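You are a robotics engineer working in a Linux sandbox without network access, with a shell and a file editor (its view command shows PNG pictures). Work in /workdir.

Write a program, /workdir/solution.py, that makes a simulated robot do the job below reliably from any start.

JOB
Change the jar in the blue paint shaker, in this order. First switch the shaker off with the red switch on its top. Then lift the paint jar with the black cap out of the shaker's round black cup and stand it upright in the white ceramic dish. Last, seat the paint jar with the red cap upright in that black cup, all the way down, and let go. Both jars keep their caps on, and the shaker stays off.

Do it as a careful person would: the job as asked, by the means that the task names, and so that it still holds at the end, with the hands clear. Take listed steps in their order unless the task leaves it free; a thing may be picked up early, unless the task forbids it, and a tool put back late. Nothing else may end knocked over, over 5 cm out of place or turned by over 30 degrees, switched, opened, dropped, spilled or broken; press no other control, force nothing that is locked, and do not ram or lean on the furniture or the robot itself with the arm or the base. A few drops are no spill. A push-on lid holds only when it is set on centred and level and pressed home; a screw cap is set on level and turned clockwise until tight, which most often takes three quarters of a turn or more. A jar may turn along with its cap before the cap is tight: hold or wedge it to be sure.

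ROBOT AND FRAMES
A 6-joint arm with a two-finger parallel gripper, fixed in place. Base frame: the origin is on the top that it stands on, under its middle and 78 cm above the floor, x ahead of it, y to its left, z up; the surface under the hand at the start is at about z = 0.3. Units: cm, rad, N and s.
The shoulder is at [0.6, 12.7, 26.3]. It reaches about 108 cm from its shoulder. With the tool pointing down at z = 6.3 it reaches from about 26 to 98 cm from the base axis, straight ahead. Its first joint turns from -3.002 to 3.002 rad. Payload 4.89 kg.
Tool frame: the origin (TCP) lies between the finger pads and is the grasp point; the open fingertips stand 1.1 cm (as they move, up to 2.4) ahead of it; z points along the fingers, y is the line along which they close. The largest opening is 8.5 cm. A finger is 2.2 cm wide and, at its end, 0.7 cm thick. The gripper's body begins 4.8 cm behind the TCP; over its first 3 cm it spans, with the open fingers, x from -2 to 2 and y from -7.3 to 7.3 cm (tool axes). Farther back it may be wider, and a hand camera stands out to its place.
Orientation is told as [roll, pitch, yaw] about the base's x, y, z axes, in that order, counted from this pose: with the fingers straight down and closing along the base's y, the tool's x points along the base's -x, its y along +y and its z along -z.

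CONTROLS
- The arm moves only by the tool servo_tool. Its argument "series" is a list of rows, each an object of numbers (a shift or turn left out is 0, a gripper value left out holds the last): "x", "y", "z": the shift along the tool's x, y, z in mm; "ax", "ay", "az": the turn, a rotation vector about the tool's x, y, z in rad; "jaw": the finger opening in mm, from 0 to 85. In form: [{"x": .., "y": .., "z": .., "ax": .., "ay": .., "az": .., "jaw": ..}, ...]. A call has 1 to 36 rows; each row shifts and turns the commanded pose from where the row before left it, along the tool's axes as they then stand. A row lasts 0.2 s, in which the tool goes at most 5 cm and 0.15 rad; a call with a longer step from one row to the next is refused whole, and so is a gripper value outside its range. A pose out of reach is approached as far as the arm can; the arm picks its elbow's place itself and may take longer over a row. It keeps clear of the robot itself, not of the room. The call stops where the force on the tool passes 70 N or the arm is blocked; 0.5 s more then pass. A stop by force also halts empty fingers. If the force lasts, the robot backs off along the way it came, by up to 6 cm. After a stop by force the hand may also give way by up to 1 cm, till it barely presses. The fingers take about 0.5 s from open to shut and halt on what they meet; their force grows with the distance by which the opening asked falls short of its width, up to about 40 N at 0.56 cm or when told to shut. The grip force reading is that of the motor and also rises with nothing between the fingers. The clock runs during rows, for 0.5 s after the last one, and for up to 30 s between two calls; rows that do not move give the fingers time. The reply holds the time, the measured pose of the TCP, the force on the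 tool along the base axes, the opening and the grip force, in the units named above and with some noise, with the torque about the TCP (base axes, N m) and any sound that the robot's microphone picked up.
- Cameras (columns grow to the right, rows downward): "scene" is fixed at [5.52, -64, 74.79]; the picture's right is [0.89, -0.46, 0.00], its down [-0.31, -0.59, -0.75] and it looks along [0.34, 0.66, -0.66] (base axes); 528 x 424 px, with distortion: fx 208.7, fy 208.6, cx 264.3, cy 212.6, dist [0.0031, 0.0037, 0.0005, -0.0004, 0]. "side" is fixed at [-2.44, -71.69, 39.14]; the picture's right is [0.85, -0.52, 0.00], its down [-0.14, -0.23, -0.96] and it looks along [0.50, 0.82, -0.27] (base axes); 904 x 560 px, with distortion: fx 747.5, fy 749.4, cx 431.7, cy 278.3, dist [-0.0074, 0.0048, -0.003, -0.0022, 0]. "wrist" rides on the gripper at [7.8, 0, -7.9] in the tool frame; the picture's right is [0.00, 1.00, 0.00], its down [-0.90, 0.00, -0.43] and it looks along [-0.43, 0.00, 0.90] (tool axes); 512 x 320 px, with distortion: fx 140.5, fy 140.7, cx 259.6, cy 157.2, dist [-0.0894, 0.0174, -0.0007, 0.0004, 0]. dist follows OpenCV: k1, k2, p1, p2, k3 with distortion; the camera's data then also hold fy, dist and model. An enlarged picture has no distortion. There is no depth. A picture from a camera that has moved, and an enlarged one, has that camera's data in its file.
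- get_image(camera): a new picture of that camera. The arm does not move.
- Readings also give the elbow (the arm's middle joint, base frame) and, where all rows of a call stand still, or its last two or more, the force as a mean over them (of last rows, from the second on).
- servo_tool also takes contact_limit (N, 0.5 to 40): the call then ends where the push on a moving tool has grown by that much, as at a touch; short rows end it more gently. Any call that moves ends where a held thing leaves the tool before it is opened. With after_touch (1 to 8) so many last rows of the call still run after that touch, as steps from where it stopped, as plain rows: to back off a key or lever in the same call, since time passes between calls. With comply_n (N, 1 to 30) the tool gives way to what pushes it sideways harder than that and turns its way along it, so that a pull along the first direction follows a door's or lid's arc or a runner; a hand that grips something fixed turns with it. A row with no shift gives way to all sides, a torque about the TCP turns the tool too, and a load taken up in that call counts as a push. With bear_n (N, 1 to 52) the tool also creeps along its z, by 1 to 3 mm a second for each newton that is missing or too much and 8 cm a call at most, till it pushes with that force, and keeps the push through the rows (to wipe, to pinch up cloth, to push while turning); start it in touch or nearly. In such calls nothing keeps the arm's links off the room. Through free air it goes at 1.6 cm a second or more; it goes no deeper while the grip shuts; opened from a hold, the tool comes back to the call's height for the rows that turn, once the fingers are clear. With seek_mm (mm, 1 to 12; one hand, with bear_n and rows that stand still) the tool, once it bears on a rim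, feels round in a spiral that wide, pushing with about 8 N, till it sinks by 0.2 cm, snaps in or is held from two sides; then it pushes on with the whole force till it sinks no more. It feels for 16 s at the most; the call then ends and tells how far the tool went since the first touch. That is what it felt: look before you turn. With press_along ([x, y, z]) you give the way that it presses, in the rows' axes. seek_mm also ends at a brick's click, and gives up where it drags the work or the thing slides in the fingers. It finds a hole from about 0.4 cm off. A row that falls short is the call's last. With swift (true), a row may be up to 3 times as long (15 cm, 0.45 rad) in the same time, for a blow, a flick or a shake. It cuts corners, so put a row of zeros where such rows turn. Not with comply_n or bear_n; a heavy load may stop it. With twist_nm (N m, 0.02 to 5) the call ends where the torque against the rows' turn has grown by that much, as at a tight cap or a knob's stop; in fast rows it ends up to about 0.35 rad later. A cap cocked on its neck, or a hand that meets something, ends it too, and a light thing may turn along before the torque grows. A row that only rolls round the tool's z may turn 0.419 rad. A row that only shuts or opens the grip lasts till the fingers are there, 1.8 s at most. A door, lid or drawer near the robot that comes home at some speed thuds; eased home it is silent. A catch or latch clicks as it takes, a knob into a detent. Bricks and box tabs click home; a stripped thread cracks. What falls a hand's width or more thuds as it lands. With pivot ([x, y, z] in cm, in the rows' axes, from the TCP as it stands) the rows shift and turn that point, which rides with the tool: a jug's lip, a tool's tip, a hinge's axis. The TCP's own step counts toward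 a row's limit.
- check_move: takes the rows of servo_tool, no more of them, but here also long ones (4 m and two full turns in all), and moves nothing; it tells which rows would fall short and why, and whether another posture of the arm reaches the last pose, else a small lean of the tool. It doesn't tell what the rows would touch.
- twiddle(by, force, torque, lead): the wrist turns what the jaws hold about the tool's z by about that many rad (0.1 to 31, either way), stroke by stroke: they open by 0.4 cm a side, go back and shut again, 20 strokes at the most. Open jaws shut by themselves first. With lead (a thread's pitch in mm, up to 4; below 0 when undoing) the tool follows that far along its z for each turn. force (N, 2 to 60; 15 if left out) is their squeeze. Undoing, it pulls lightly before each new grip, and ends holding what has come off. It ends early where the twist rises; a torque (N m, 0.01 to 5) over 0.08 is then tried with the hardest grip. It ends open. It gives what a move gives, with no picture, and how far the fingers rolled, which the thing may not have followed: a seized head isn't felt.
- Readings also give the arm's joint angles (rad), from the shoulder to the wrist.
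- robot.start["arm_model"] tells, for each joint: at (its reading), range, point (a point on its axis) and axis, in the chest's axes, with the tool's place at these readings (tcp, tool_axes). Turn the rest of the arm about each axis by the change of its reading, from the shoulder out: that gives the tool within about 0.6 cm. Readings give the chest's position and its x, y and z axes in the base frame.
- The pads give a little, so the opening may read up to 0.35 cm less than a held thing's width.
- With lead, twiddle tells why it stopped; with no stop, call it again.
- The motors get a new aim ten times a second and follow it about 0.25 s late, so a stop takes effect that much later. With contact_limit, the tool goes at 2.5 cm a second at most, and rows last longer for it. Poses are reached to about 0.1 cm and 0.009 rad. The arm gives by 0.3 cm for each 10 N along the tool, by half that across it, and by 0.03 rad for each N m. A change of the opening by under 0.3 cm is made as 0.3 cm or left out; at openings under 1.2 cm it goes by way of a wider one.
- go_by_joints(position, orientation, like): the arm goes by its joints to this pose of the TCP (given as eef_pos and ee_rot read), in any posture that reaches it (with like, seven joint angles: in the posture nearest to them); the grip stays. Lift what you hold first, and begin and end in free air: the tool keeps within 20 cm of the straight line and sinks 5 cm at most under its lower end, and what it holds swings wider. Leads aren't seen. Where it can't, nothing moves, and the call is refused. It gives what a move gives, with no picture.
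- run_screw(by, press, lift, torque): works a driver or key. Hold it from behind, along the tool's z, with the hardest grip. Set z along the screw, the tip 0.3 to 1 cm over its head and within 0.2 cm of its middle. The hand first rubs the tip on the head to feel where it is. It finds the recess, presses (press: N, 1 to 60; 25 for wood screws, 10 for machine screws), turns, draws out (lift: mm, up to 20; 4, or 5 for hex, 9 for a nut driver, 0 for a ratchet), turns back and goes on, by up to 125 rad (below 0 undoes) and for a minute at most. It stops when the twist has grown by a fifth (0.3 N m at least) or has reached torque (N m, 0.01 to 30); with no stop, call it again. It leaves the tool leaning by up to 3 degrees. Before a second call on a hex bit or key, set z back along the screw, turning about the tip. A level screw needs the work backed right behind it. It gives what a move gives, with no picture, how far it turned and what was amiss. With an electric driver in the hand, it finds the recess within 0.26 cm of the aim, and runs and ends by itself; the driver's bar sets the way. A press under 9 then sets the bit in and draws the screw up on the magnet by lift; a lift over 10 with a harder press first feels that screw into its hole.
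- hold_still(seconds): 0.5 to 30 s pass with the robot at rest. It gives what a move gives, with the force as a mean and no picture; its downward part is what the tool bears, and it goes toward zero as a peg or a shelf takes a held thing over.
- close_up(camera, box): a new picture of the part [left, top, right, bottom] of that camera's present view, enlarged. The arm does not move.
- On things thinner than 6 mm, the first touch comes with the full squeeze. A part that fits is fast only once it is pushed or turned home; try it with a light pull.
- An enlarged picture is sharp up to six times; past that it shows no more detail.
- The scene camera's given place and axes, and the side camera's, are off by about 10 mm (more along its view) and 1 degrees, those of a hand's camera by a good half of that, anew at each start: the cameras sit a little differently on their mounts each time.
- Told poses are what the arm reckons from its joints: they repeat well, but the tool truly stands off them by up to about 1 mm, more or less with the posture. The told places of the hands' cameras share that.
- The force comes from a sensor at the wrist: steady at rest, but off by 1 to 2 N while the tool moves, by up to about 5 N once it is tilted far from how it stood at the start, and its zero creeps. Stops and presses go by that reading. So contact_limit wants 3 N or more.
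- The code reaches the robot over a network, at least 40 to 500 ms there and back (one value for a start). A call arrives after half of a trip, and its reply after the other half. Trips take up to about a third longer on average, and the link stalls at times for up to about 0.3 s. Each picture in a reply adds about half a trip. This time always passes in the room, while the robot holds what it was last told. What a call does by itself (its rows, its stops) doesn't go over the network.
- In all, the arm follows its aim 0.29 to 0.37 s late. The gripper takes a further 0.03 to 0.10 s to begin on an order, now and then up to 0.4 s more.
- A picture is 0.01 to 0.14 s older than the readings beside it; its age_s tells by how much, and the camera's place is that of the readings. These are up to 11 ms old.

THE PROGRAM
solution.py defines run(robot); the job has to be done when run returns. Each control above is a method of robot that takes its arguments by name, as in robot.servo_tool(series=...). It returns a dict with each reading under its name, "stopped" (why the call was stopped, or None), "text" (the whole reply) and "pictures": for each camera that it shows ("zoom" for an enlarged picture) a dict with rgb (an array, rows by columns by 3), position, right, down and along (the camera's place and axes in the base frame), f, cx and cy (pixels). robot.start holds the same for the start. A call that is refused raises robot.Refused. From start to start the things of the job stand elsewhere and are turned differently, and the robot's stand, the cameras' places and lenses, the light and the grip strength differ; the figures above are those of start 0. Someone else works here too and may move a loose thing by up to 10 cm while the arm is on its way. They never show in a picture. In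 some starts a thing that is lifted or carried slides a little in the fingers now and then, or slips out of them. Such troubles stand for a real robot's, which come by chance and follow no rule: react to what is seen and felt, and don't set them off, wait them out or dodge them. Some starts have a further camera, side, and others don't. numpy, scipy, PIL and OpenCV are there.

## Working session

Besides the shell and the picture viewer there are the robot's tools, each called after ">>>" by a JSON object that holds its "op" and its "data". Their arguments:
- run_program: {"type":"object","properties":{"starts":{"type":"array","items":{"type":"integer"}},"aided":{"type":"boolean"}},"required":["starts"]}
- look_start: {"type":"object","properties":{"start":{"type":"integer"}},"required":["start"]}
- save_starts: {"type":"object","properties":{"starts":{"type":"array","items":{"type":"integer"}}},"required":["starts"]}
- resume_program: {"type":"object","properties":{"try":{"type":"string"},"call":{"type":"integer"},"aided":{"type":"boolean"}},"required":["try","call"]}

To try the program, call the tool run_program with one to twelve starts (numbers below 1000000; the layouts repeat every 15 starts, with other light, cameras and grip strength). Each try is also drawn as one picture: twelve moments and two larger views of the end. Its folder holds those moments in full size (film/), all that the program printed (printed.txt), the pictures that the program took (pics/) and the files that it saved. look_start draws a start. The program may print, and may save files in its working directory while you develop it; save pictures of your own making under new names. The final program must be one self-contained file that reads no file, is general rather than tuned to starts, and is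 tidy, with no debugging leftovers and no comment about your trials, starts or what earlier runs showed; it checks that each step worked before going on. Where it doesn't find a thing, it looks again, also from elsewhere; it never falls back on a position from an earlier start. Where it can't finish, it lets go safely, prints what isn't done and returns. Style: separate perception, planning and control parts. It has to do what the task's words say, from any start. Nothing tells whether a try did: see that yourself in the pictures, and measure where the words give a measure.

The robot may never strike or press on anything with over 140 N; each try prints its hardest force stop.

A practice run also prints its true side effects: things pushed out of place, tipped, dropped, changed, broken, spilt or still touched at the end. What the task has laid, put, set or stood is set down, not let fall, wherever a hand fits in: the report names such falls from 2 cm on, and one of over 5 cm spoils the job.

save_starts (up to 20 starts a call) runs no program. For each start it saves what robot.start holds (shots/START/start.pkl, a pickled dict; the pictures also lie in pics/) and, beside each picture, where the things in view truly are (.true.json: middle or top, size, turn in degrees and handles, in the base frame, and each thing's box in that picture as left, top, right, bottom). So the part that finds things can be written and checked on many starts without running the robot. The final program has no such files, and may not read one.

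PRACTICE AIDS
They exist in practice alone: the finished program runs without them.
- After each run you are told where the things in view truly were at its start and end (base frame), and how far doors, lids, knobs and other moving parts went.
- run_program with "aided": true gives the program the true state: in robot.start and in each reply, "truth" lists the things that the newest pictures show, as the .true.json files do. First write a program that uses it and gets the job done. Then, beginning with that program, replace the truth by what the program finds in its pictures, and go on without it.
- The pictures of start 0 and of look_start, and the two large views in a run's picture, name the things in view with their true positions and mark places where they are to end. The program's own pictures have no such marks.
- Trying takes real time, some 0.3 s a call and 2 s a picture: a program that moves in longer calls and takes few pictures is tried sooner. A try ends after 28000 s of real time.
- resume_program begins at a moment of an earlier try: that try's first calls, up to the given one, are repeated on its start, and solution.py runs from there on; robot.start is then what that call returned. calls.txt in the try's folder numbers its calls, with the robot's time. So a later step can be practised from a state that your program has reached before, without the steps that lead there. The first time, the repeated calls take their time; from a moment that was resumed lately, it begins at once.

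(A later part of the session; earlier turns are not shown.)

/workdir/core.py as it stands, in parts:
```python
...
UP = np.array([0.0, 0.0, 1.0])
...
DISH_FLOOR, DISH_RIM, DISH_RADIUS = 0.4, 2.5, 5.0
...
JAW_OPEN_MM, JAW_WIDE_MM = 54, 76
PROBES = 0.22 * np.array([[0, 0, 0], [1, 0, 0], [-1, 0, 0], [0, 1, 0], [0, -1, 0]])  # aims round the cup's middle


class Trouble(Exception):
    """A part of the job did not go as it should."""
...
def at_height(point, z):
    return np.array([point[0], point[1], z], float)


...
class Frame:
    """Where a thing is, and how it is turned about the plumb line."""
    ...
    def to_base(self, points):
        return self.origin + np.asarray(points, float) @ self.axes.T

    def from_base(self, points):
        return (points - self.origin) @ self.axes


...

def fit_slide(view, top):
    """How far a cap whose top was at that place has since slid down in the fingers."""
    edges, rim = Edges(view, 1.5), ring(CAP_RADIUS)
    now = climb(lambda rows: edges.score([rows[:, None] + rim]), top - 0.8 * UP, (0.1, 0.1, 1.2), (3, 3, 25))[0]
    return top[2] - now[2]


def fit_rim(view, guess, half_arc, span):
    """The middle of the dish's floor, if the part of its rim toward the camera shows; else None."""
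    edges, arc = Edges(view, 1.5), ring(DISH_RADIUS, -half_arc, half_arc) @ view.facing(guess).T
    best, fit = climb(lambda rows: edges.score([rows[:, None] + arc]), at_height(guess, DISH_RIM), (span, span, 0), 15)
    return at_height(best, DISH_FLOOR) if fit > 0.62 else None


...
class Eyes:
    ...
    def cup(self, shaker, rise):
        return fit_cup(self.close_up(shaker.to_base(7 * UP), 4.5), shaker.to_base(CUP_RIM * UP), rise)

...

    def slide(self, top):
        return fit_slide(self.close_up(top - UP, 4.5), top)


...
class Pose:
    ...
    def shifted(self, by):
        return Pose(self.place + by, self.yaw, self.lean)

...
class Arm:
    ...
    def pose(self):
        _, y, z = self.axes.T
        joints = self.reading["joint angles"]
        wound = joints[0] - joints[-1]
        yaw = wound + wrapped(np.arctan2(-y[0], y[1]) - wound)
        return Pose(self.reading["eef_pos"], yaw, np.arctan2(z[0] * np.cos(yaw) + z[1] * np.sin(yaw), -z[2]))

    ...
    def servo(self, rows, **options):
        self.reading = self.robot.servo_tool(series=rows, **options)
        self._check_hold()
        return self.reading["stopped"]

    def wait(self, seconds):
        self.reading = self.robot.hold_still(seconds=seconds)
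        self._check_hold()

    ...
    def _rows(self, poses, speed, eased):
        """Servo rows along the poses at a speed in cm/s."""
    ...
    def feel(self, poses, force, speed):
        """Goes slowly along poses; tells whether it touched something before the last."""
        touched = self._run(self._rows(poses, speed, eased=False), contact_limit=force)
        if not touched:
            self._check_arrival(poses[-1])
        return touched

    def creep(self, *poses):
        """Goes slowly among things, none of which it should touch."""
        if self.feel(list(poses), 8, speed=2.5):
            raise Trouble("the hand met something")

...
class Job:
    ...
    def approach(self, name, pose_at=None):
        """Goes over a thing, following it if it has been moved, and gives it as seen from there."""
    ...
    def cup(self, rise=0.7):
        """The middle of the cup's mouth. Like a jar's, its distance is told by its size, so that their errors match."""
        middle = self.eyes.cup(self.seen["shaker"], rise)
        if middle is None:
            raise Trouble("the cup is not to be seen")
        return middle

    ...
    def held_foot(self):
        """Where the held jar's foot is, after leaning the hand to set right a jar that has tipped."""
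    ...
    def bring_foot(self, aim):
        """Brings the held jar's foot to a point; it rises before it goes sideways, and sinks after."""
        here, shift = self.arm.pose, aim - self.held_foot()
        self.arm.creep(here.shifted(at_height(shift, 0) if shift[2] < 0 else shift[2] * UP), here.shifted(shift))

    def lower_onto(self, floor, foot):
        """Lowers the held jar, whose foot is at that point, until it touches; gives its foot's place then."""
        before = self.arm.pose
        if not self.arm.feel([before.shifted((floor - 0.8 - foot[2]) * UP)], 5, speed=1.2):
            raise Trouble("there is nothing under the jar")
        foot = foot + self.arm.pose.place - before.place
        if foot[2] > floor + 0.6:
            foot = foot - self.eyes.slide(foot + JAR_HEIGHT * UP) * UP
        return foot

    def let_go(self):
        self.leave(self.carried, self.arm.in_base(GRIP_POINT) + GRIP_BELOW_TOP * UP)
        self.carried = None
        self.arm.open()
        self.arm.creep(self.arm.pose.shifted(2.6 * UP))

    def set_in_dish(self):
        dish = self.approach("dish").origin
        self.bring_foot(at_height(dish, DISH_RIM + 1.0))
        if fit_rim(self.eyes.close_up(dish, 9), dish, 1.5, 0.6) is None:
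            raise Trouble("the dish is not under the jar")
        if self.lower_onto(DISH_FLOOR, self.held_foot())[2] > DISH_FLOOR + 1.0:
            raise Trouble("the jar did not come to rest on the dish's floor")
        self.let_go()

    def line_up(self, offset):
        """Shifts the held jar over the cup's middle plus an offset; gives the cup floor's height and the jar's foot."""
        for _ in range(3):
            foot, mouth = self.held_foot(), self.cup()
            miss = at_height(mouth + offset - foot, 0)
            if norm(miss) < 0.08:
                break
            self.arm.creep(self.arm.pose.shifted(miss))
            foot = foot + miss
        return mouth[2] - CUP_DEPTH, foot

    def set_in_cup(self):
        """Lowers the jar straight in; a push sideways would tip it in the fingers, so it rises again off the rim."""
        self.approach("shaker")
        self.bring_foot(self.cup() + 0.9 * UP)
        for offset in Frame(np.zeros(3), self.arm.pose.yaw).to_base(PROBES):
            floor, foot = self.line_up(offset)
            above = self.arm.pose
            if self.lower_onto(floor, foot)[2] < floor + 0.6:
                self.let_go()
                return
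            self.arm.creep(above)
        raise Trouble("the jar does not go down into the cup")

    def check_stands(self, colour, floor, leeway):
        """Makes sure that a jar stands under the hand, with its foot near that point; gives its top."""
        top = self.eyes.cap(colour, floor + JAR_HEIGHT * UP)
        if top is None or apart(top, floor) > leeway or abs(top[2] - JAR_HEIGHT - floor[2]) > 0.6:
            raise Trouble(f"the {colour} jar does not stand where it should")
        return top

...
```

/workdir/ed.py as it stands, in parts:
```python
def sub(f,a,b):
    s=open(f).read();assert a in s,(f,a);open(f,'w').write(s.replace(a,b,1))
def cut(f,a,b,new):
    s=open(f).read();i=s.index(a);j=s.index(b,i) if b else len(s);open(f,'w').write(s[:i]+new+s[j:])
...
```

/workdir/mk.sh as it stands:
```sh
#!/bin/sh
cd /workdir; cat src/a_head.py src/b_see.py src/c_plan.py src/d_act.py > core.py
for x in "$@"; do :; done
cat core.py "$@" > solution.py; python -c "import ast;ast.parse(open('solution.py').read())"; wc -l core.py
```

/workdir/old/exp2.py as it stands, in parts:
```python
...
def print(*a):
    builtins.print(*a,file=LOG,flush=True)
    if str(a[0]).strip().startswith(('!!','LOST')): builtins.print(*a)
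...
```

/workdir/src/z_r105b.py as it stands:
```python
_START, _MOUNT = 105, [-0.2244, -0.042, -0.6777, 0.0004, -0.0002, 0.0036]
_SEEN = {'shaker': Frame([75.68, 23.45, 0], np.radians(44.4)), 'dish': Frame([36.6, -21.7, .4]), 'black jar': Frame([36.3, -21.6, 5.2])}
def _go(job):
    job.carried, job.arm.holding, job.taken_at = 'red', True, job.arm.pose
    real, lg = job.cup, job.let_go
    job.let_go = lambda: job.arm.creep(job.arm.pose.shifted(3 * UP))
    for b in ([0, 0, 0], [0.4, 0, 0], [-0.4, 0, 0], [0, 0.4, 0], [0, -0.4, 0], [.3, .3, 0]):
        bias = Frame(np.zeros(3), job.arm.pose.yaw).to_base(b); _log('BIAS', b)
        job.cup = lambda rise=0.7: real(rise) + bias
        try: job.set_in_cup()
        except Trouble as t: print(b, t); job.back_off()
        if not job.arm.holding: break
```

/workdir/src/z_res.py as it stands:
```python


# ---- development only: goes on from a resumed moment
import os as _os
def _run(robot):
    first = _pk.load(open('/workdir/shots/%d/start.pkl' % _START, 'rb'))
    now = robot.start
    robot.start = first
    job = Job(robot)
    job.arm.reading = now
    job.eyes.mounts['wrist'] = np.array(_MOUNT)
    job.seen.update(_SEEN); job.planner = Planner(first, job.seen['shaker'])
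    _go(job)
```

View /workdir/v/a.png

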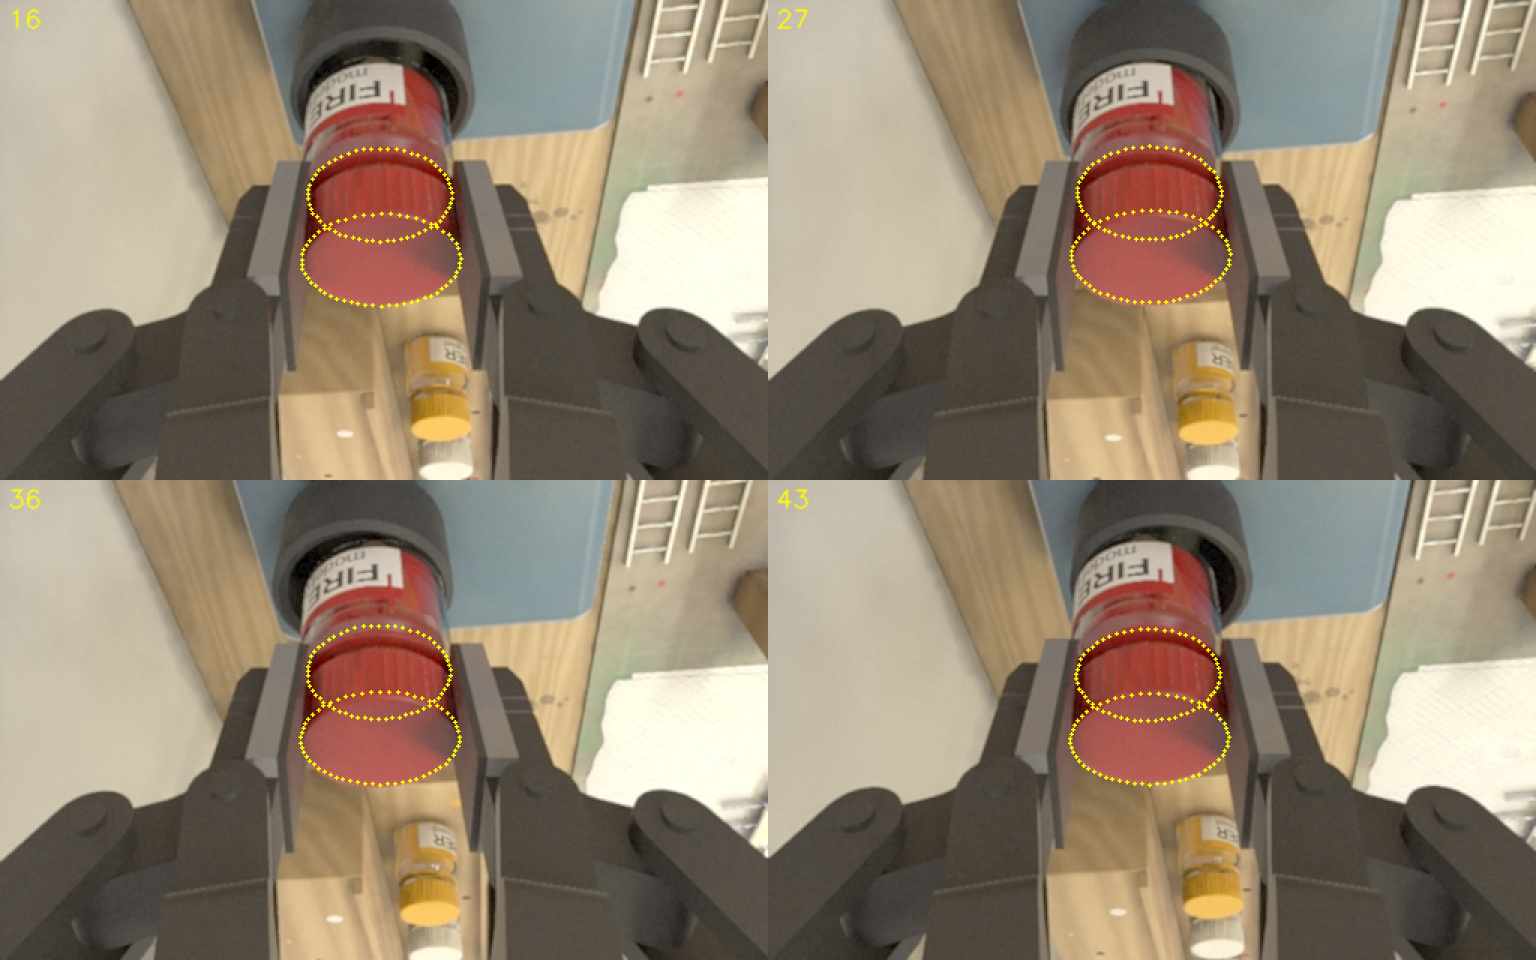

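```bash
cd /workdir; python - <<'E'
from ed import *
cut(S,"def fit_slide(","def fit_rim(","")
cut(S,"\n    def slide(self, top):",None,"")
sub(H,"PROBES = 0.22 * np.array([[0, 0, 0], [1, 0, 0], [-1, 0, 0], [0, 1, 0], [0, -1, 0]])  # aims round the cup's middle\n",
"CUP_AIMS = np.vstack([np.zeros((2, 3)), 0.22 * np.eye(3)[:2], -0.22 * np.eye(3)[:2]])  # offsets from its middle\n")
cut(A,"    def lower_onto(","    def let_go",'''    def lower_onto(self, floor, foot):
        """Lowers the held jar, whose foot is at that point, until it touches; gives how far short of the floor."""
        before = self.arm.pose
        if not self.arm.feel([before.shifted((floor - 0.8 - foot[2]) * UP)], 5, speed=1.2):
            raise Trouble("there is nothing under the jar")
        return (foot + self.arm.pose.place - before.place)[2] - floor

''')
sub(A,"self.held_foot())[2] > DISH_FLOOR + 1.0:","self.held_foot()) > 1.0:")
cut(A,"    def set_in_cup(self):","    def check_stands",'''    def set_in_cup(self):
        """Lowers the jar straight in. If it meets the rim it is lifted and aimed anew, as a push aside would tip it."""
        self.approach("shaker")
        for offset in Frame(np.zeros(3), self.arm.pose.yaw).to_base(CUP_AIMS):
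            self.bring_foot(self.cup() + 0.9 * UP)
            if self.lower_onto(*self.line_up(offset)) < 0.6:
                self.let_go()
                return
            self.arm.creep(self.arm.pose.shifted(2.6 * UP))
        raise Trouble("the jar does not go down into the cup")

''')
E
./mk.sh src/z_dev.py src/z_res.py src/z_r105b.py; awk 'length>120{print FNR": "length}' core.py; tail -12 src/b_see.py
```

```text
1346 core.py
        """The foot and the axis of the jar in the fingers."""
        guess = self.arm.in_base(GRIP_POINT) + GRIP_BELOW_TOP * UP
        view = self.close_up(guess - 2.5 * UP, 4.5)
        top, axis = fit_tipped_jar(view, guess, unit(at_height(self.arm.axes[:, 1], 0)))
        if view.sample(tints(view)[colour], top + cap_skin(view, top)).mean() < 0.3:
            return None
        return top - JAR_HEIGHT * axis, axis

    def tilt(self, top):
        """How far the jar with that top leans toward the wrist camera or away from it."""
        view = self.close_up(top - UP, 4.5)
        return np.arccos(fit_tipped_jar(view, top, view.facing(top)[:, 1])[1][2])
```

>>> {"op": "resume_program", "data": {"try": "021_start105", "call": 76, "aided": true}}

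```text
start 105: the program ran to its end; ended at 491 s after 351 calls; force stops 0; side effects: paint red/cap is still touched; picture: runs/029_start105/film.png
truly, at the start (base frame, cm): paint shaker switch middle [74.0, 17.9, 5.1], turned to 14.0 degrees (shut -14.0, open 14.0); black paint jar middle [75.9, 23.6, 7.8], turned 31.0 degrees; thinner dish middle [36.6, -21.7, 1.3], turned -142.0 degrees; red paint jar middle [53.7, -15.5, 2.5], turned -45.0 degrees; shaker well top [75.9, 23.5, 5.6], turned 33.0 degrees; red paint jar cap middle [53.7, -15.5, 4.5], turned -45.0 degrees; rinsing jar middle [75.0, -12.7, 4.3], turned -45.0 degrees; wax tin middle [59.1, -30.0, 0.8], turned -45.0 degrees; rear left wheel middle [41.2, -4.7, 2.5], turned to -0.0 degrees (shut 0.0, open 360.0); mixing cup middle [73.6, -28.3, 2.1], turned -45.0 degrees; pin drill middle [59.7, 4.8, 0.7], turned -45.0 degrees; boom turntable middle [73.2, 3.2, 3.0], turned -45.0 degrees; stirring stick middle [83.7, -2.3, 6.8], turned -41.0 degrees; boom middle [65.7, 10.7, 4.9], turned to 0.0 degrees (shut 0.0, open 45.0); stirring stick middle [84.7, -3.0, 6.6], turned -45.0 degrees; stirring stick middle [85.3, -4.0, 6.8], turned -49.0 degrees
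truly, at the end (base frame, cm): paint shaker switch middle [74.0, 17.9, 5.1], turned to -14.0 degrees (shut -14.0, open 14.0); black paint jar middle [36.3, -21.6, 2.6], turned -104.0 degrees; thinner dish middle [36.6, -21.7, 1.2], turned -142.0 degrees; red paint jar middle [75.9, 24.0, 12.3], turned 114.0 degrees; shaker well top [75.9, 23.5, 5.6], turned 17.0 degrees; red paint jar cap middle [75.8, 24.0, 14.3], turned 114.0 degrees; shaker cup middle [75.9, 23.5, 6.1], turned to 86821.9 degrees (shut 0.0, open 360.0); paint shaker middle [74.5, 22.2, 2.4], turned -45.0 degrees; bench lamp plug middle [90.0, 22.2, 15.0], turned -45.0 degrees; paint shaker plug middle [73.0, 39.1, 15.0], turned -45.0 degrees; paint shaker cord middle [72.2, 35.9, 3.7]; bench lamp cord middle [89.6, 18.9, 3.6]; model ladder middle [70.2, 14.4, 0.5], turned -44.0 degrees; boom middle [65.7, 10.7, 4.9], turned to 0.0 degrees (shut 0.0, open 45.0); boom extension middle [62.6, 13.8, 5.0], slid to 0.0 (shut 0.0, open 15.0); model ladder middle [69.0, 12.5, 0.5], turned -43.0 degrees
truly, parts that move: paint shaker switch turns from -14 (shut) to 14 (open) degrees: 14 at the start, -14 to 14 on the way, -14 at the end; rear left wheel turns from 0 (shut) to 360 (open) degrees: -0 at the start, -0 to -0 on the way, -0 at the end; boom turns from 0 (shut) to 45 (open) degrees: 0 at the start, 0 to 0 on the way, 0 at the end; shaker cup turns from 0 (shut) to 360 (open) degrees: 86823.9 at the start, 86821 to 86830 on the way, 86821.9 at the end; boom extension slides from 0 (shut) to 150 (open) mm: 0 at the start, 0 to 0 on the way, 0 at the end
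[0.4, 0, 0] the jar does not go down into the cup
[-0.4, 0, 0] the jar does not go down into the cup
[0, 0.4, 0] the jar does not go down into the cup
[0, -0.4, 0] the jar does not go down into the cup
[0.3, 0.3, 0] the jar does not go down into the cup
```

```bash
cd /workdir; grep "BIAS\|line_up\|servo [0-9]* 5 \|TROUBLE\|let_go" runs/029_start105/log.txt | cut -c1-100; grep fit_tipped runs/029_start105/log.txt | sed 's/.*->//' | awk '{print}' | tail -8
```

```text
BIAS [0, 0, 0]
# line_up [0. 0. 0.]
  [15] servo 16 5 t 123.7 [76.17, 23.03, 10.64] F [0.6, -1.0, 0.5] op 3.2 34.4 stopped in row 15: th
BIAS [0.4, 0, 0]
# line_up [0. 0. 0.]
  [25] servo 16 5 t 133.2 [75.87, 23.35, 12.5] F [1.9, -1.5, -0.4] op 3.2 34.7 stopped in row 7: the
# line_up [0. 0. 0.]
  [35] servo 16 5 t 144.6 [75.92, 23.41, 12.52] F [2.5, -3.3, 0.8] op 3.2 34.5 stopped in row 8: the
# line_up [-0.14  0.17  0.  ]
  [45] servo 16 5 t 156.1 [75.84, 23.53, 12.65] F [2.8, -3.8, 0.4] op 3.2 35.2 stopped in row 7: the
# line_up [-0.17 -0.14  0.  ]
  [55] servo 16 5 t 167.0 [75.77, 23.23, 12.53] F [1.9, -1.1, -0.4] op 3.2 35.1 stopped in row 8: th
# line_up [ 0.14 -0.17  0.  ]
  [68] servo 16 5 t 180.8 [76.02, 23.26, 12.36] F [2.0, -3.2, -0.3] op 3.2 34.8 stopped in row 9: th
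# line_up [0.17 0.14 0.  ]
  [82] servo 16 5 t 195.2 [76.11, 23.54, 12.56] F [1.7, -2.3, -0.3] op 3.2 34.7 stopped in row 7: th
!! TROUBLE the jar does not go down into the cup
BIAS [-0.4, 0, 0]
# line_up [0. 0. 0.]
  [95] servo 17 5 t 209.4 [76.16, 22.62, 12.58] F [0.7, -0.6, 0.3] op 3.2 34.6 stopped in row 7: the
# line_up [0. 0. 0.]
  [105] servo 17 5 t 220.8 [76.14, 22.78, 12.46] F [0.8, -0.8, 0.3] op 3.2 35.0 stopped in row 8: th
# line_up [-0.03  0.22  0.  ]
  [118] servo 17 5 t 234.6 [76.14, 22.87, 12.45] F [0.4, -1.6, 0.7] op 3.2 34.7 stopped in row 9: th
# line_up [-0.22 -0.03  0.  ]
  [132] servo 16 5 t 249.2 [75.93, 22.67, 12.47] F [0.7, -0.4, 0.0] op 3.2 34.4 stopped in row 8: th
# line_up [ 0.03 -0.22  0.  ]
  [142] servo 16 5 t 261.1 [76.12, 22.54, 12.64] F [0.8, -1.0, 0.6] op 3.2 34.1 stopped in row 8: th
# line_up [0.22 0.03 0.  ]
  [155] servo 16 5 t 274.3 [76.38, 22.67, 12.7] F [0.7, -0.4, -0.1] op 3.2 34.8 stopped in row 7: th
!! TROUBLE the jar does not go down into the cup
BIAS [0, 0.4, 0]
# line_up [0. 0. 0.]
  [165] servo 16 5 t 285.2 [75.83, 23.19, 12.52] F [1.8, -1.3, 0.2] op 3.2 34.4 stopped in row 7: th
# line_up [0. 0. 0.]
  [178] servo 16 5 t 299.0 [75.82, 23.17, 12.52] F [1.9, -1.2, 0.0] op 3.2 35.3 stopped in row 8: th
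# line_up [-0.16  0.15  0.  ]
  [188] servo 16 5 t 310.3 [75.76, 23.16, 12.56] F [1.4, -1.3, 0.6] op 3.2 34.8 stopped in row 7: th
# line_up [-0.15 -0.16  0.  ]
  [201] servo 16 5 t 324.3 [75.75, 22.85, 12.66] F [1.9, -0.6, -0.3] op 3.2 34.3 stopped in row 7: t
# line_up [ 0.16 -0.15  0.  ]
  [211] servo 16 5 t 336.1 [75.98, 23.05, 12.47] F [1.6, -0.9, 0.4] op 3.2 34.7 stopped in row 8: th
# line_up [0.15 0.16 0.  ]
  [221] servo 16 5 t 347.7 [76.02, 23.28, 12.37] F [1.9, -1.4, 0.5] op 3.2 34.5 stopped in row 8: th
!! TROUBLE the jar does not go down into the cup
BIAS [0, -0.4, 0]
# line_up [0. 0. 0.]
  [231] servo 17 5 t 360.1 [75.91, 23.22, 12.43] F [0.2, -2.0, 0.1] op 3.2 34.9 stopped in row 9: th
# line_up [0. 0. 0.]
  [238] servo 16 5 t 368.6 [76.07, 23.24, 12.5] F [0.6, -1.6, 0.3] op 3.2 34.8 stopped in row 7: the
# line_up [0.04 0.22 0.  ]
  [248] servo 16 5 t 379.3 [76.03, 23.44, 12.61] F [0.7, -1.4, 0.6] op 3.2 34.7 stopped in row 7: th
# line_up [-0.22  0.04  0.  ]
  [258] servo 16 5 t 390.7 [75.77, 23.31, 12.41] F [0.9, -2.2, 0.9] op 3.2 34.9 stopped in row 8: th
# line_up [-0.04 -0.22  0.  ]
  [268] servo 16 5 t 401.7 [75.89, 23.05, 12.35] F [1.3, -0.9, 1.0] op 3.2 35.0 stopped in row 8: th
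# line_up [ 0.22 -0.04  0.  ]
  [278] servo 16 5 t 412.6 [76.14, 23.15, 12.52] F [0.1, -1.3, 0.9] op 3.2 34.7 stopped in row 7: th
!! TROUBLE the jar does not go down into the cup
BIAS [0.3, 0.3, 0]
# line_up [0. 0. 0.]
  [288] servo 17 5 t 424.7 [76.03, 23.49, 12.51] F [1.7, -1.3, 0.4] op 3.2 35.1 stopped in row 8: th
# line_up [0. 0. 0.]
  [302] servo 17 5 t 439.2 [76.09, 23.43, 12.45] F [1.7, -1.8, 0.3] op 3.2 35.1 stopped in row 8: th
# line_up [-0.16  0.15  0.  ]
  [316] servo 16 5 t 453.5 [75.87, 23.58, 12.66] F [1.4, -1.2, 0.1] op 3.2 35.2 stopped in row 7: th
# line_up [-0.15 -0.16  0.  ]
  [330] servo 16 5 t 468.0 [75.74, 23.34, 12.59] F [1.9, -1.5, 0.0] op 3.2 34.4 stopped in row 7: th
# line_up [ 0.16 -0.15  0.  ]
  [340] servo 17 5 t 478.7 [76.1, 23.38, 12.42] F [1.6, -1.5, 0.4] op 3.2 35.2 stopped in row 8: the
# line_up [0.15 0.16 0.  ]
  [350] servo 16 5 t 488.7 [76.17, 23.66, 12.62] F [1.4, -2.2, 0.3] op 3.2 35.1 stopped in row 7: th
!! TROUBLE the jar does not go down into the cup
 ([75.22 23.74 12.99], [ 0.01 -0.01  1.  ])
 ([75.38 23.72 13.03], [ 0.01 -0.01  1.  ])
 ([75.22 23.75 14.6 ], [ 0.01 -0.01  1.  ])
 ([75.44 23.9  13.15], [ 0.01 -0.01  1.  ])
 ([75.59 23.77 13.09], [ 0.01 -0.01  1.  ])
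 ([75.64 23.69 14.47], [ 0.01 -0.    1.  ])
 ([75.36 23.98 13.04], [ 0.01 -0.01  1.  ])
 ([75.59 24.05 12.98], [ 0.01 -0.01  1.  ])
```

```bash
cd /workdir; cat > src/z_r105c.py <<'E'
_START, _MOUNT = 105, [-0.2244, -0.042, -0.6777, 0.0004, -0.0002, 0.0036]
_SEEN = {'shaker': Frame([75.68, 23.45, 0], np.radians(44.4)), 'dish': Frame([36.6, -21.7, .4]), 'black jar': Frame([36.3, -21.6, 5.2])}
def _truth(job):
    T = {t['name']: t for t in job.arm.robot.get_image(camera='wrist')['truth']}
    j = T['red paint jar']; return j['centre'], j['tilt'], T['shaker well']['top'][:2], T.get('paint shaker', {}).get('centre')
def _go(job):
    arm = job.arm
    job.carried, arm.holding, job.taken_at = 'red', True, arm.pose
    job.approach('shaker'); F = Frame(np.zeros(3), arm.pose.yaw)
    for mode in ('force', 'comply', 'hard'):
      for b in ([0.33, 0, 0], [-0.33, 0, 0], [0, 0.33, 0], [0, -0.33, 0], [.35, .35, 0]):
        job.bring_foot(job.cup() + 0.9 * UP)
        floor, foot = job.line_up(F.to_base(b)); before = arm.pose
        aim = before.shifted((floor - 0.8 - foot[2]) * UP); note = ''
        try:
          if mode == 'hard': arm.feel([aim], 11, 1.2)
          if mode == 'comply': arm._run(arm._rows([aim], 1.2, False), contact_limit=8, comply_n=2); note = arm.reading['stopped']
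          if mode == 'force':
            arm.wait(0.5); f0 = np.array(arm.reading['wrist_force'])
            arm.feel([aim], 5, 1.2); f1 = np.array(arm.reading['wrist_force']) - f0
            arm.wait(0.5); f2 = np.array(arm.reading['wrist_force']) - f0; z = arm.pose.place[2]
            arm.servo([{}] * 5, bear_n=6, press_along=[float(p) for p in -UP @ arm.axes]); f3 = np.array(arm.reading.get('mean force', [0, 0, 0])); f4 = np.array(arm.reading['wrist_force']) - f0
            note = 'stop %s wait %s bear mean %s now %s sank %.2f' % (F.from_base(f1).round(1), F.from_base(f2).round(1), F.from_base(f3).round(1), F.from_base(f4).round(1), z - arm.pose.place[2])
        except arm.robot.Refused as e: note = str(e)
        print(mode, b, 'short %.2f' % ((foot + arm.pose.place - before.place)[2] - floor), 'side', F.from_base(arm.pose.place - before.place)[:2].round(2), _truth(job), note)
        arm.creep(arm.pose.shifted(2.8 * UP))
E
./mk.sh src/z_dev.py src/z_res.py src/z_r105c.py
```

```text
1346 core.py
```

>>> {"op": "resume_program", "data": {"try": "021_start105", "call": 76, "aided": true}}

```text
start 105: the program ran to its end; ended at 307 s after 193 calls; force stops 0; side effects: paint red/cap is still touched; picture: runs/030_start105/film.png
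truly, at the start (base frame, cm): paint shaker switch middle [74.0, 17.9, 5.1], turned to 14.0 degrees (shut -14.0, open 14.0); black paint jar middle [75.9, 23.6, 7.8], turned 31.0 degrees; thinner dish middle [36.6, -21.7, 1.3], turned -142.0 degrees; red paint jar middle [53.7, -15.5, 2.5], turned -45.0 degrees; shaker well top [75.9, 23.5, 5.6], turned 33.0 degrees; red paint jar cap middle [53.7, -15.5, 4.5], turned -45.0 degrees; rinsing jar middle [75.0, -12.7, 4.3], turned -45.0 degrees; wax tin middle [59.1, -30.0, 0.8], turned -45.0 degrees; rear left wheel middle [41.2, -4.7, 2.5], turned to -0.0 degrees (shut 0.0, open 360.0); mixing cup middle [73.6, -28.3, 2.1], turned -45.0 degrees; pin drill middle [59.7, 4.8, 0.7], turned -45.0 degrees; boom turntable middle [73.2, 3.2, 3.0], turned -45.0 degrees; stirring stick middle [83.7, -2.3, 6.8], turned -41.0 degrees; boom middle [65.7, 10.7, 4.9], turned to 0.0 degrees (shut 0.0, open 45.0); stirring stick middle [84.7, -3.0, 6.6], turned -45.0 degrees; stirring stick middle [85.3, -4.0, 6.8], turned -49.0 degrees
truly, at the end (base frame, cm): paint shaker switch middle [74.0, 17.9, 5.1], turned to -14.0 degrees (shut -14.0, open 14.0); black paint jar middle [36.3, -21.6, 2.6], turned -104.0 degrees; thinner dish middle [36.6, -21.7, 1.2], turned -142.0 degrees; red paint jar middle [75.4, 23.5, 12.4], turned 104.0 degrees; shaker well top [75.9, 23.5, 5.6], turned 20.0 degrees; red paint jar cap middle [75.4, 23.5, 14.3], turned 104.0 degrees; shaker cup middle [75.9, 23.5, 6.1], turned to 86824.7 degrees (shut 0.0, open 360.0); paint shaker middle [74.5, 22.2, 2.4], turned -45.0 degrees; bench lamp plug middle [90.0, 22.2, 15.0], turned -45.0 degrees; paint shaker plug middle [73.0, 39.1, 15.0], turned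 -45.0 degrees; paint shaker cord middle [72.2, 35.9, 3.7]; model ladder middle [70.2, 14.4, 0.5], turned -44.0 degrees; bench lamp cord middle [89.6, 18.9, 3.6]; boom middle [65.7, 10.7, 4.9], turned to 0.0 degrees (shut 0.0, open 45.0); boom extension middle [62.6, 13.8, 5.0], slid to 0.0 (shut 0.0, open 15.0); model ladder middle [69.0, 12.5, 0.5], turned -43.0 degrees
truly, parts that move: paint shaker switch turns from -14 (shut) to 14 (open) degrees: 14 at the start, -14 to 14 on the way, -14 at the end; rear left wheel turns from 0 (shut) to 360 (open) degrees: -0 at the start, -0 to -0 on the way, -0 at the end; boom turns from 0 (shut) to 45 (open) degrees: 0 at the start, 0 to 0 on the way, 0 at the end; shaker cup turns from 0 (shut) to 360 (open) degrees: 86823.9 at the start, 86821.2 to 86828.1 on the way, 86824.7 at the end; boom extension slides from 0 (shut) to 150 (open) mm: 0 at the start, 0 to 0 on the way, 0 at the end
t [-0.3 -0.2  1.4] bear mean [-0.4  0.1  4.4] now [0.9 0.2 5.7] sank 0.02
force [0, 0.33, 0] short 1.81 side [-0.04 -0.03] ([75.7, 23.2, 9.6], 2, [75.9, 23.5], [74.5, 22.2, 2.4]) stop [-0.7 -0.4  0.7] wait [-0.1 -1.7  1.6] bear mean [-1.1 -1.4  4. ] now [ 0.4 -2.   5.2] sank 0.03
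force [0, -0.33, 0] short 1.84 side [-0.03  0.05] ([76.2, 23.6, 9.6], 2, [75.9, 23.5], [74.5, 22.2, 2.4]) stop [0.  0.2 1.2] wait [0.4 0.3 1. ] bear mean [-1.2  2.   4.4] now [0.6 1.7 5.2] sank 0.00
force [0.35, 0.35, 0] short 1.88 side [-0.1  -0.01] ([75.5, 23.5, 9.7], 2, [75.9, 23.5], [74.5, 22.2, 2.4]) stop [-1.  -0.4  0.7] wait [-0.7 -1.5  1.4] bear mean [-2.3 -1.4  4. ] now [-1.2 -0.5  5.5] sank 0.02
comply [0.33, 0, 0] short 1.80 side [-0.06 -0.03] ([75.8, 23.7, 9.6], 2, [75.9, 23.5], [74.5, 22.2, 2.4]) stopped in row 8: the force on the tool changed by as much as was asked; the commanded pose now lies on the row's line, as far along as the tool got
comply [-0.33, 0, 0] short 1.88 side [ 0.02 -0.07] ([76.2, 23.2, 9.7], 2, [75.9, 23.5], [74.5, 22.2, 2.4]) stopped in row 8: the force on the tool changed by as much as was asked; the commanded pose now lies on the row's line, as far along as the tool got
comply [0, 0.33, 0] short 1.79 side [-0.06 -0.12] ([75.8, 23.2, 9.6], 2, [75.9, 23.5], [74.5, 22.2, 2.4]) stopped in row 9: the force on the tool changed by as much as was asked; the commanded pose now lies on the row's line, as far along as the tool got
comply [0, -0.33, 0] short 1.84 side [-0.01  0.06] ([76.2, 23.6, 9.6], 2, [75.9, 23.5], [74.5, 22.2, 2.4]) stopped in row 8: the force on the tool changed by as much as was asked; the commanded pose now lies on the row's line, as far along as the tool got
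comply [0.35, 0.35, 0] short 1.86 side [-0.08 -0.1 ] ([75.6, 23.5, 9.7], 2, [75.9, 23.5], [74.5, 22.2, 2.4]) stopped in row 9: the force on the tool changed by as much as was asked; the commanded pose now lies on the row's line, as far along as the tool got
hard [0.33, 0, 0] short 1.71 side [-0.12 -0.09] ([75.8, 23.6, 9.5], 2, [75.9, 23.5], [74.5, 22.2, 2.4]) 
hard [-0.33, 0, 0] short 1.89 side [ 0.04 -0.06] ([76.2, 23.2, 9.7], 2, [75.9, 23.5], [74.5, 22.2, 2.4]) 
hard [0, 0.33, 0] short 1.73 side [ 0.01 -0.07] ([75.8, 23.3, 9.6], 2, [75.9, 23.5], [74.5, 22.2, 2.4]) 
hard [0, -0.33, 0] short 1.82 side [-0.04  0.05] ([76.2, 23.6, 9.6], 2, [75.9, 23.5], [74.5, 22.2, 2.4]) 
hard [0.35, 0.35, 0] short 1.84 side [-0.16 -0.06] ([75.6, 23.5, 9.7], 2, [75.9, 23.5], [74.5, 22.2, 2.4])
```

```bash
cd /workdir; python - <<'E'
from ed import *
sub(H,"CUP_AIMS = np.vstack([np.zeros((2, 3)), 0.22 * np.eye(3)[:2], -0.22 * np.eye(3)[:2]])  # offsets from its middle\n",
"""# Where to aim it in turn, ahead of the cup's middle and to its left.
CUP_AIMS = ((0, 0), (0, 0), (0.19, 0), (-0.19, 0), (0.1, 0.17), (-0.1, -0.17), (0.1, -0.17), (-0.1, 0.17),
            (0.36, 0), (-0.36, 0))
""")
sub(A,"""        for offset in Frame(np.zeros(3), self.arm.pose.yaw).to_base(CUP_AIMS):
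            self.bring_foot(self.cup() + 0.9 * UP)
            if self.lower_onto(*self.line_up(offset)) < 0.6:
""","""        for aim in CUP_AIMS:
            self.bring_foot(self.cup() + 0.9 * UP)
            if self.lower_onto(*self.line_up(aim)) < 0.6:
""")
sub(A,'''    def line_up(self, offset):
        """Shifts the held jar over the cup's middle plus an offset; gives the cup floor's height and the jar's foot."""
        for _ in range(3):
            foot, mouth = self.held_foot(), self.cup()
            miss = at_height(mouth + offset - foot, 0)
            if norm(miss) < 0.08:
''','''    def line_up(self, aim):
        """Shifts the held jar over an aim in the cup; gives the height of the cup's floor, and the jar's foot."""
        for _ in range(4):
            foot, mouth = self.held_foot(), self.cup()
            miss = at_height(Frame(mouth, self.arm.pose.yaw).to_base((*aim, 0)) - foot, 0)
            if norm(miss) < 0.06:
''')
sub('src/z_r105b.py',"([0, 0, 0], [0.4, 0, 0], [-0.4, 0, 0], [0, 0.4, 0], [0, -0.4, 0], [.3, .3, 0])","([0, 0, 0], [0, 0, 0], [0, 0, 0], [.12, 0, 0], [-.12, 0, 0], [0, .12, 0], [0, -.12, 0], [0.26, 0, 0], [-0.26, 0, 0], [0, 0.24, 0], [0, -0.24, 0], [.2, .2, 0], [-.42, 0, 0])")
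E
./mk.sh src/z_dev.py src/z_res.py src/z_r105b.py; awk 'length>120{print FNR": "length}' core.py
```

```text
1348 core.py
```

>>> {"op": "resume_program", "data": {"try": "021_start105", "call": 76, "aided": true}}

```text
start 105: the program ran to its end; ended at 583 s after 473 calls; force stops 0; side effects: paint red/cap is still touched; picture: runs/031_start105/film.png
truly, at the start (base frame, cm): paint shaker switch middle [74.0, 17.9, 5.1], turned to 14.0 degrees (shut -14.0, open 14.0); black paint jar middle [75.9, 23.6, 7.8], turned 31.0 degrees; thinner dish middle [36.6, -21.7, 1.3], turned -142.0 degrees; red paint jar middle [53.7, -15.5, 2.5], turned -45.0 degrees; shaker well top [75.9, 23.5, 5.6], turned 33.0 degrees; red paint jar cap middle [53.7, -15.5, 4.5], turned -45.0 degrees; rinsing jar middle [75.0, -12.7, 4.3], turned -45.0 degrees; wax tin middle [59.1, -30.0, 0.8], turned -45.0 degrees; rear left wheel middle [41.2, -4.7, 2.5], turned to -0.0 degrees (shut 0.0, open 360.0); mixing cup middle [73.6, -28.3, 2.1], turned -45.0 degrees; pin drill middle [59.7, 4.8, 0.7], turned -45.0 degrees; boom turntable middle [73.2, 3.2, 3.0], turned -45.0 degrees; stirring stick middle [83.7, -2.3, 6.8], turned -41.0 degrees; boom middle [65.7, 10.7, 4.9], turned to 0.0 degrees (shut 0.0, open 45.0); stirring stick middle [84.7, -3.0, 6.6], turned -45.0 degrees; stirring stick middle [85.3, -4.0, 6.8], turned -49.0 degrees
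truly, at the end (base frame, cm): paint shaker switch middle [74.0, 17.9, 5.1], turned to -14.0 degrees (shut -14.0, open 14.0); black paint jar middle [36.3, -21.6, 2.6], turned -104.0 degrees; thinner dish middle [36.6, -21.7, 1.2], turned -142.0 degrees; red paint jar middle [76.0, 23.3, 10.9], turned 104.0 degrees; shaker well top [75.9, 23.5, 5.6], turned 22.0 degrees; red paint jar cap middle [76.1, 23.1, 12.9], turned 104.0 degrees; shaker cup middle [75.9, 23.5, 6.1], turned to 86827.1 degrees (shut 0.0, open 360.0); paint shaker middle [74.5, 22.2, 2.4], turned -45.0 degrees; bench lamp plug middle [90.0, 22.2, 15.0], turned -45.0 degrees; paint shaker plug middle [73.0, 39.1, 15.0], turned -45.0 degrees; model ladder middle [70.2, 14.4, 0.5], turned -44.0 degrees; bench lamp cord middle [89.6, 18.9, 3.6]; paint shaker cord middle [72.2, 35.9, 3.7]; boom middle [65.7, 10.7, 4.9], turned to 0.0 degrees (shut 0.0, open 45.0); model ladder middle [69.0, 12.5, 0.5], turned -43.0 degrees; boom extension middle [62.6, 13.8, 5.0], slid to 0.0 (shut 0.0, open 15.0)
truly, parts that move: paint shaker switch turns from -14 (shut) to 14 (open) degrees: 14 at the start, -14 to 14 on the way, -14 at the end; rear left wheel turns from 0 (shut) to 360 (open) degrees: -0 at the start, -0 to -0 on the way, -0 at the end; boom turns from 0 (shut) to 45 (open) degrees: 0 at the start, 0 to 0 on the way, 0 at the end; shaker cup turns from 0 (shut) to 360 (open) degrees: 86823.9 at the start, 86818.7 to 86828.1 on the way, 86827.1 at the end; boom extension slides from 0 (shut) to 150 (open) mm: 0 at the start, 0 to 0 on the way, 0 at the end
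```

```bash
cd /workdir; grep "BIAS\|line_up\|servo [0-9]* 5 \|TROUBLE\|let_go" runs/031_start105/log.txt | cut -c1-60 | awk '/BIAS/{printf "\n%s: ",$0} /line_up/{printf "%s%s", $3,$4} /servo/{printf "z%s ", $9} /TROUBLE/{printf "%s",$0}'
```

```text
BIAS [0, 0, 0]: (0,0)z10.39] 
BIAS [0, 0, 0]: (0,0)z10.39] 
BIAS [0, 0, 0]: (0,0)z10.38] 
BIAS [0.12, 0, 0]: (0,0)z10.4] 
BIAS [-0.12, 0, 0]: (0,0)z10.42] 
BIAS [0, 0.12, 0]: (0,0)z10.38] 
BIAS [0, -0.12, 0]: (0,0)z10.4] 
BIAS [0.26, 0, 0]: (0,0)z12.17] (0,0)z12.07] (0.19,0)z12.18] (-0.19,0)z10.46] 
BIAS [-0.26, 0, 0]: (0,0)z12.33] (0,0)z12.29] (0.19,0)z10.48] 
BIAS [0, 0.24, 0]: (0,0)z12.18] (0,0)z12.14] (0.19,0)z12.11] (-0.19,0)z12.37] (0.1,0.17)z12.39] (-0.1,-0.17)z12.29] (0.1,-0.17)z10.52] 
BIAS [0, -0.24, 0]: (0,0)z10.53] 
BIAS [0.2, 0.2, 0]: (0,0)z12.25] (0,0)z12.17] (0.19,0)z12.21] (-0.19,0)z12.18] (0.1,0.17)z12.4] (-0.1,-0.17)z10.61] 
BIAS [-0.42, 0, 0]: (0,0)z12.49] (0,0)z12.5] (0.19,0)z12.54] (-0.19,0)z12.74] (0.1,0.17)z12.65] (-0.1,-0.17)z12.74] (0.1,-0.17)z12.56] (-0.1,0.17)z12.77] (0.36,0)z10.77] 
```

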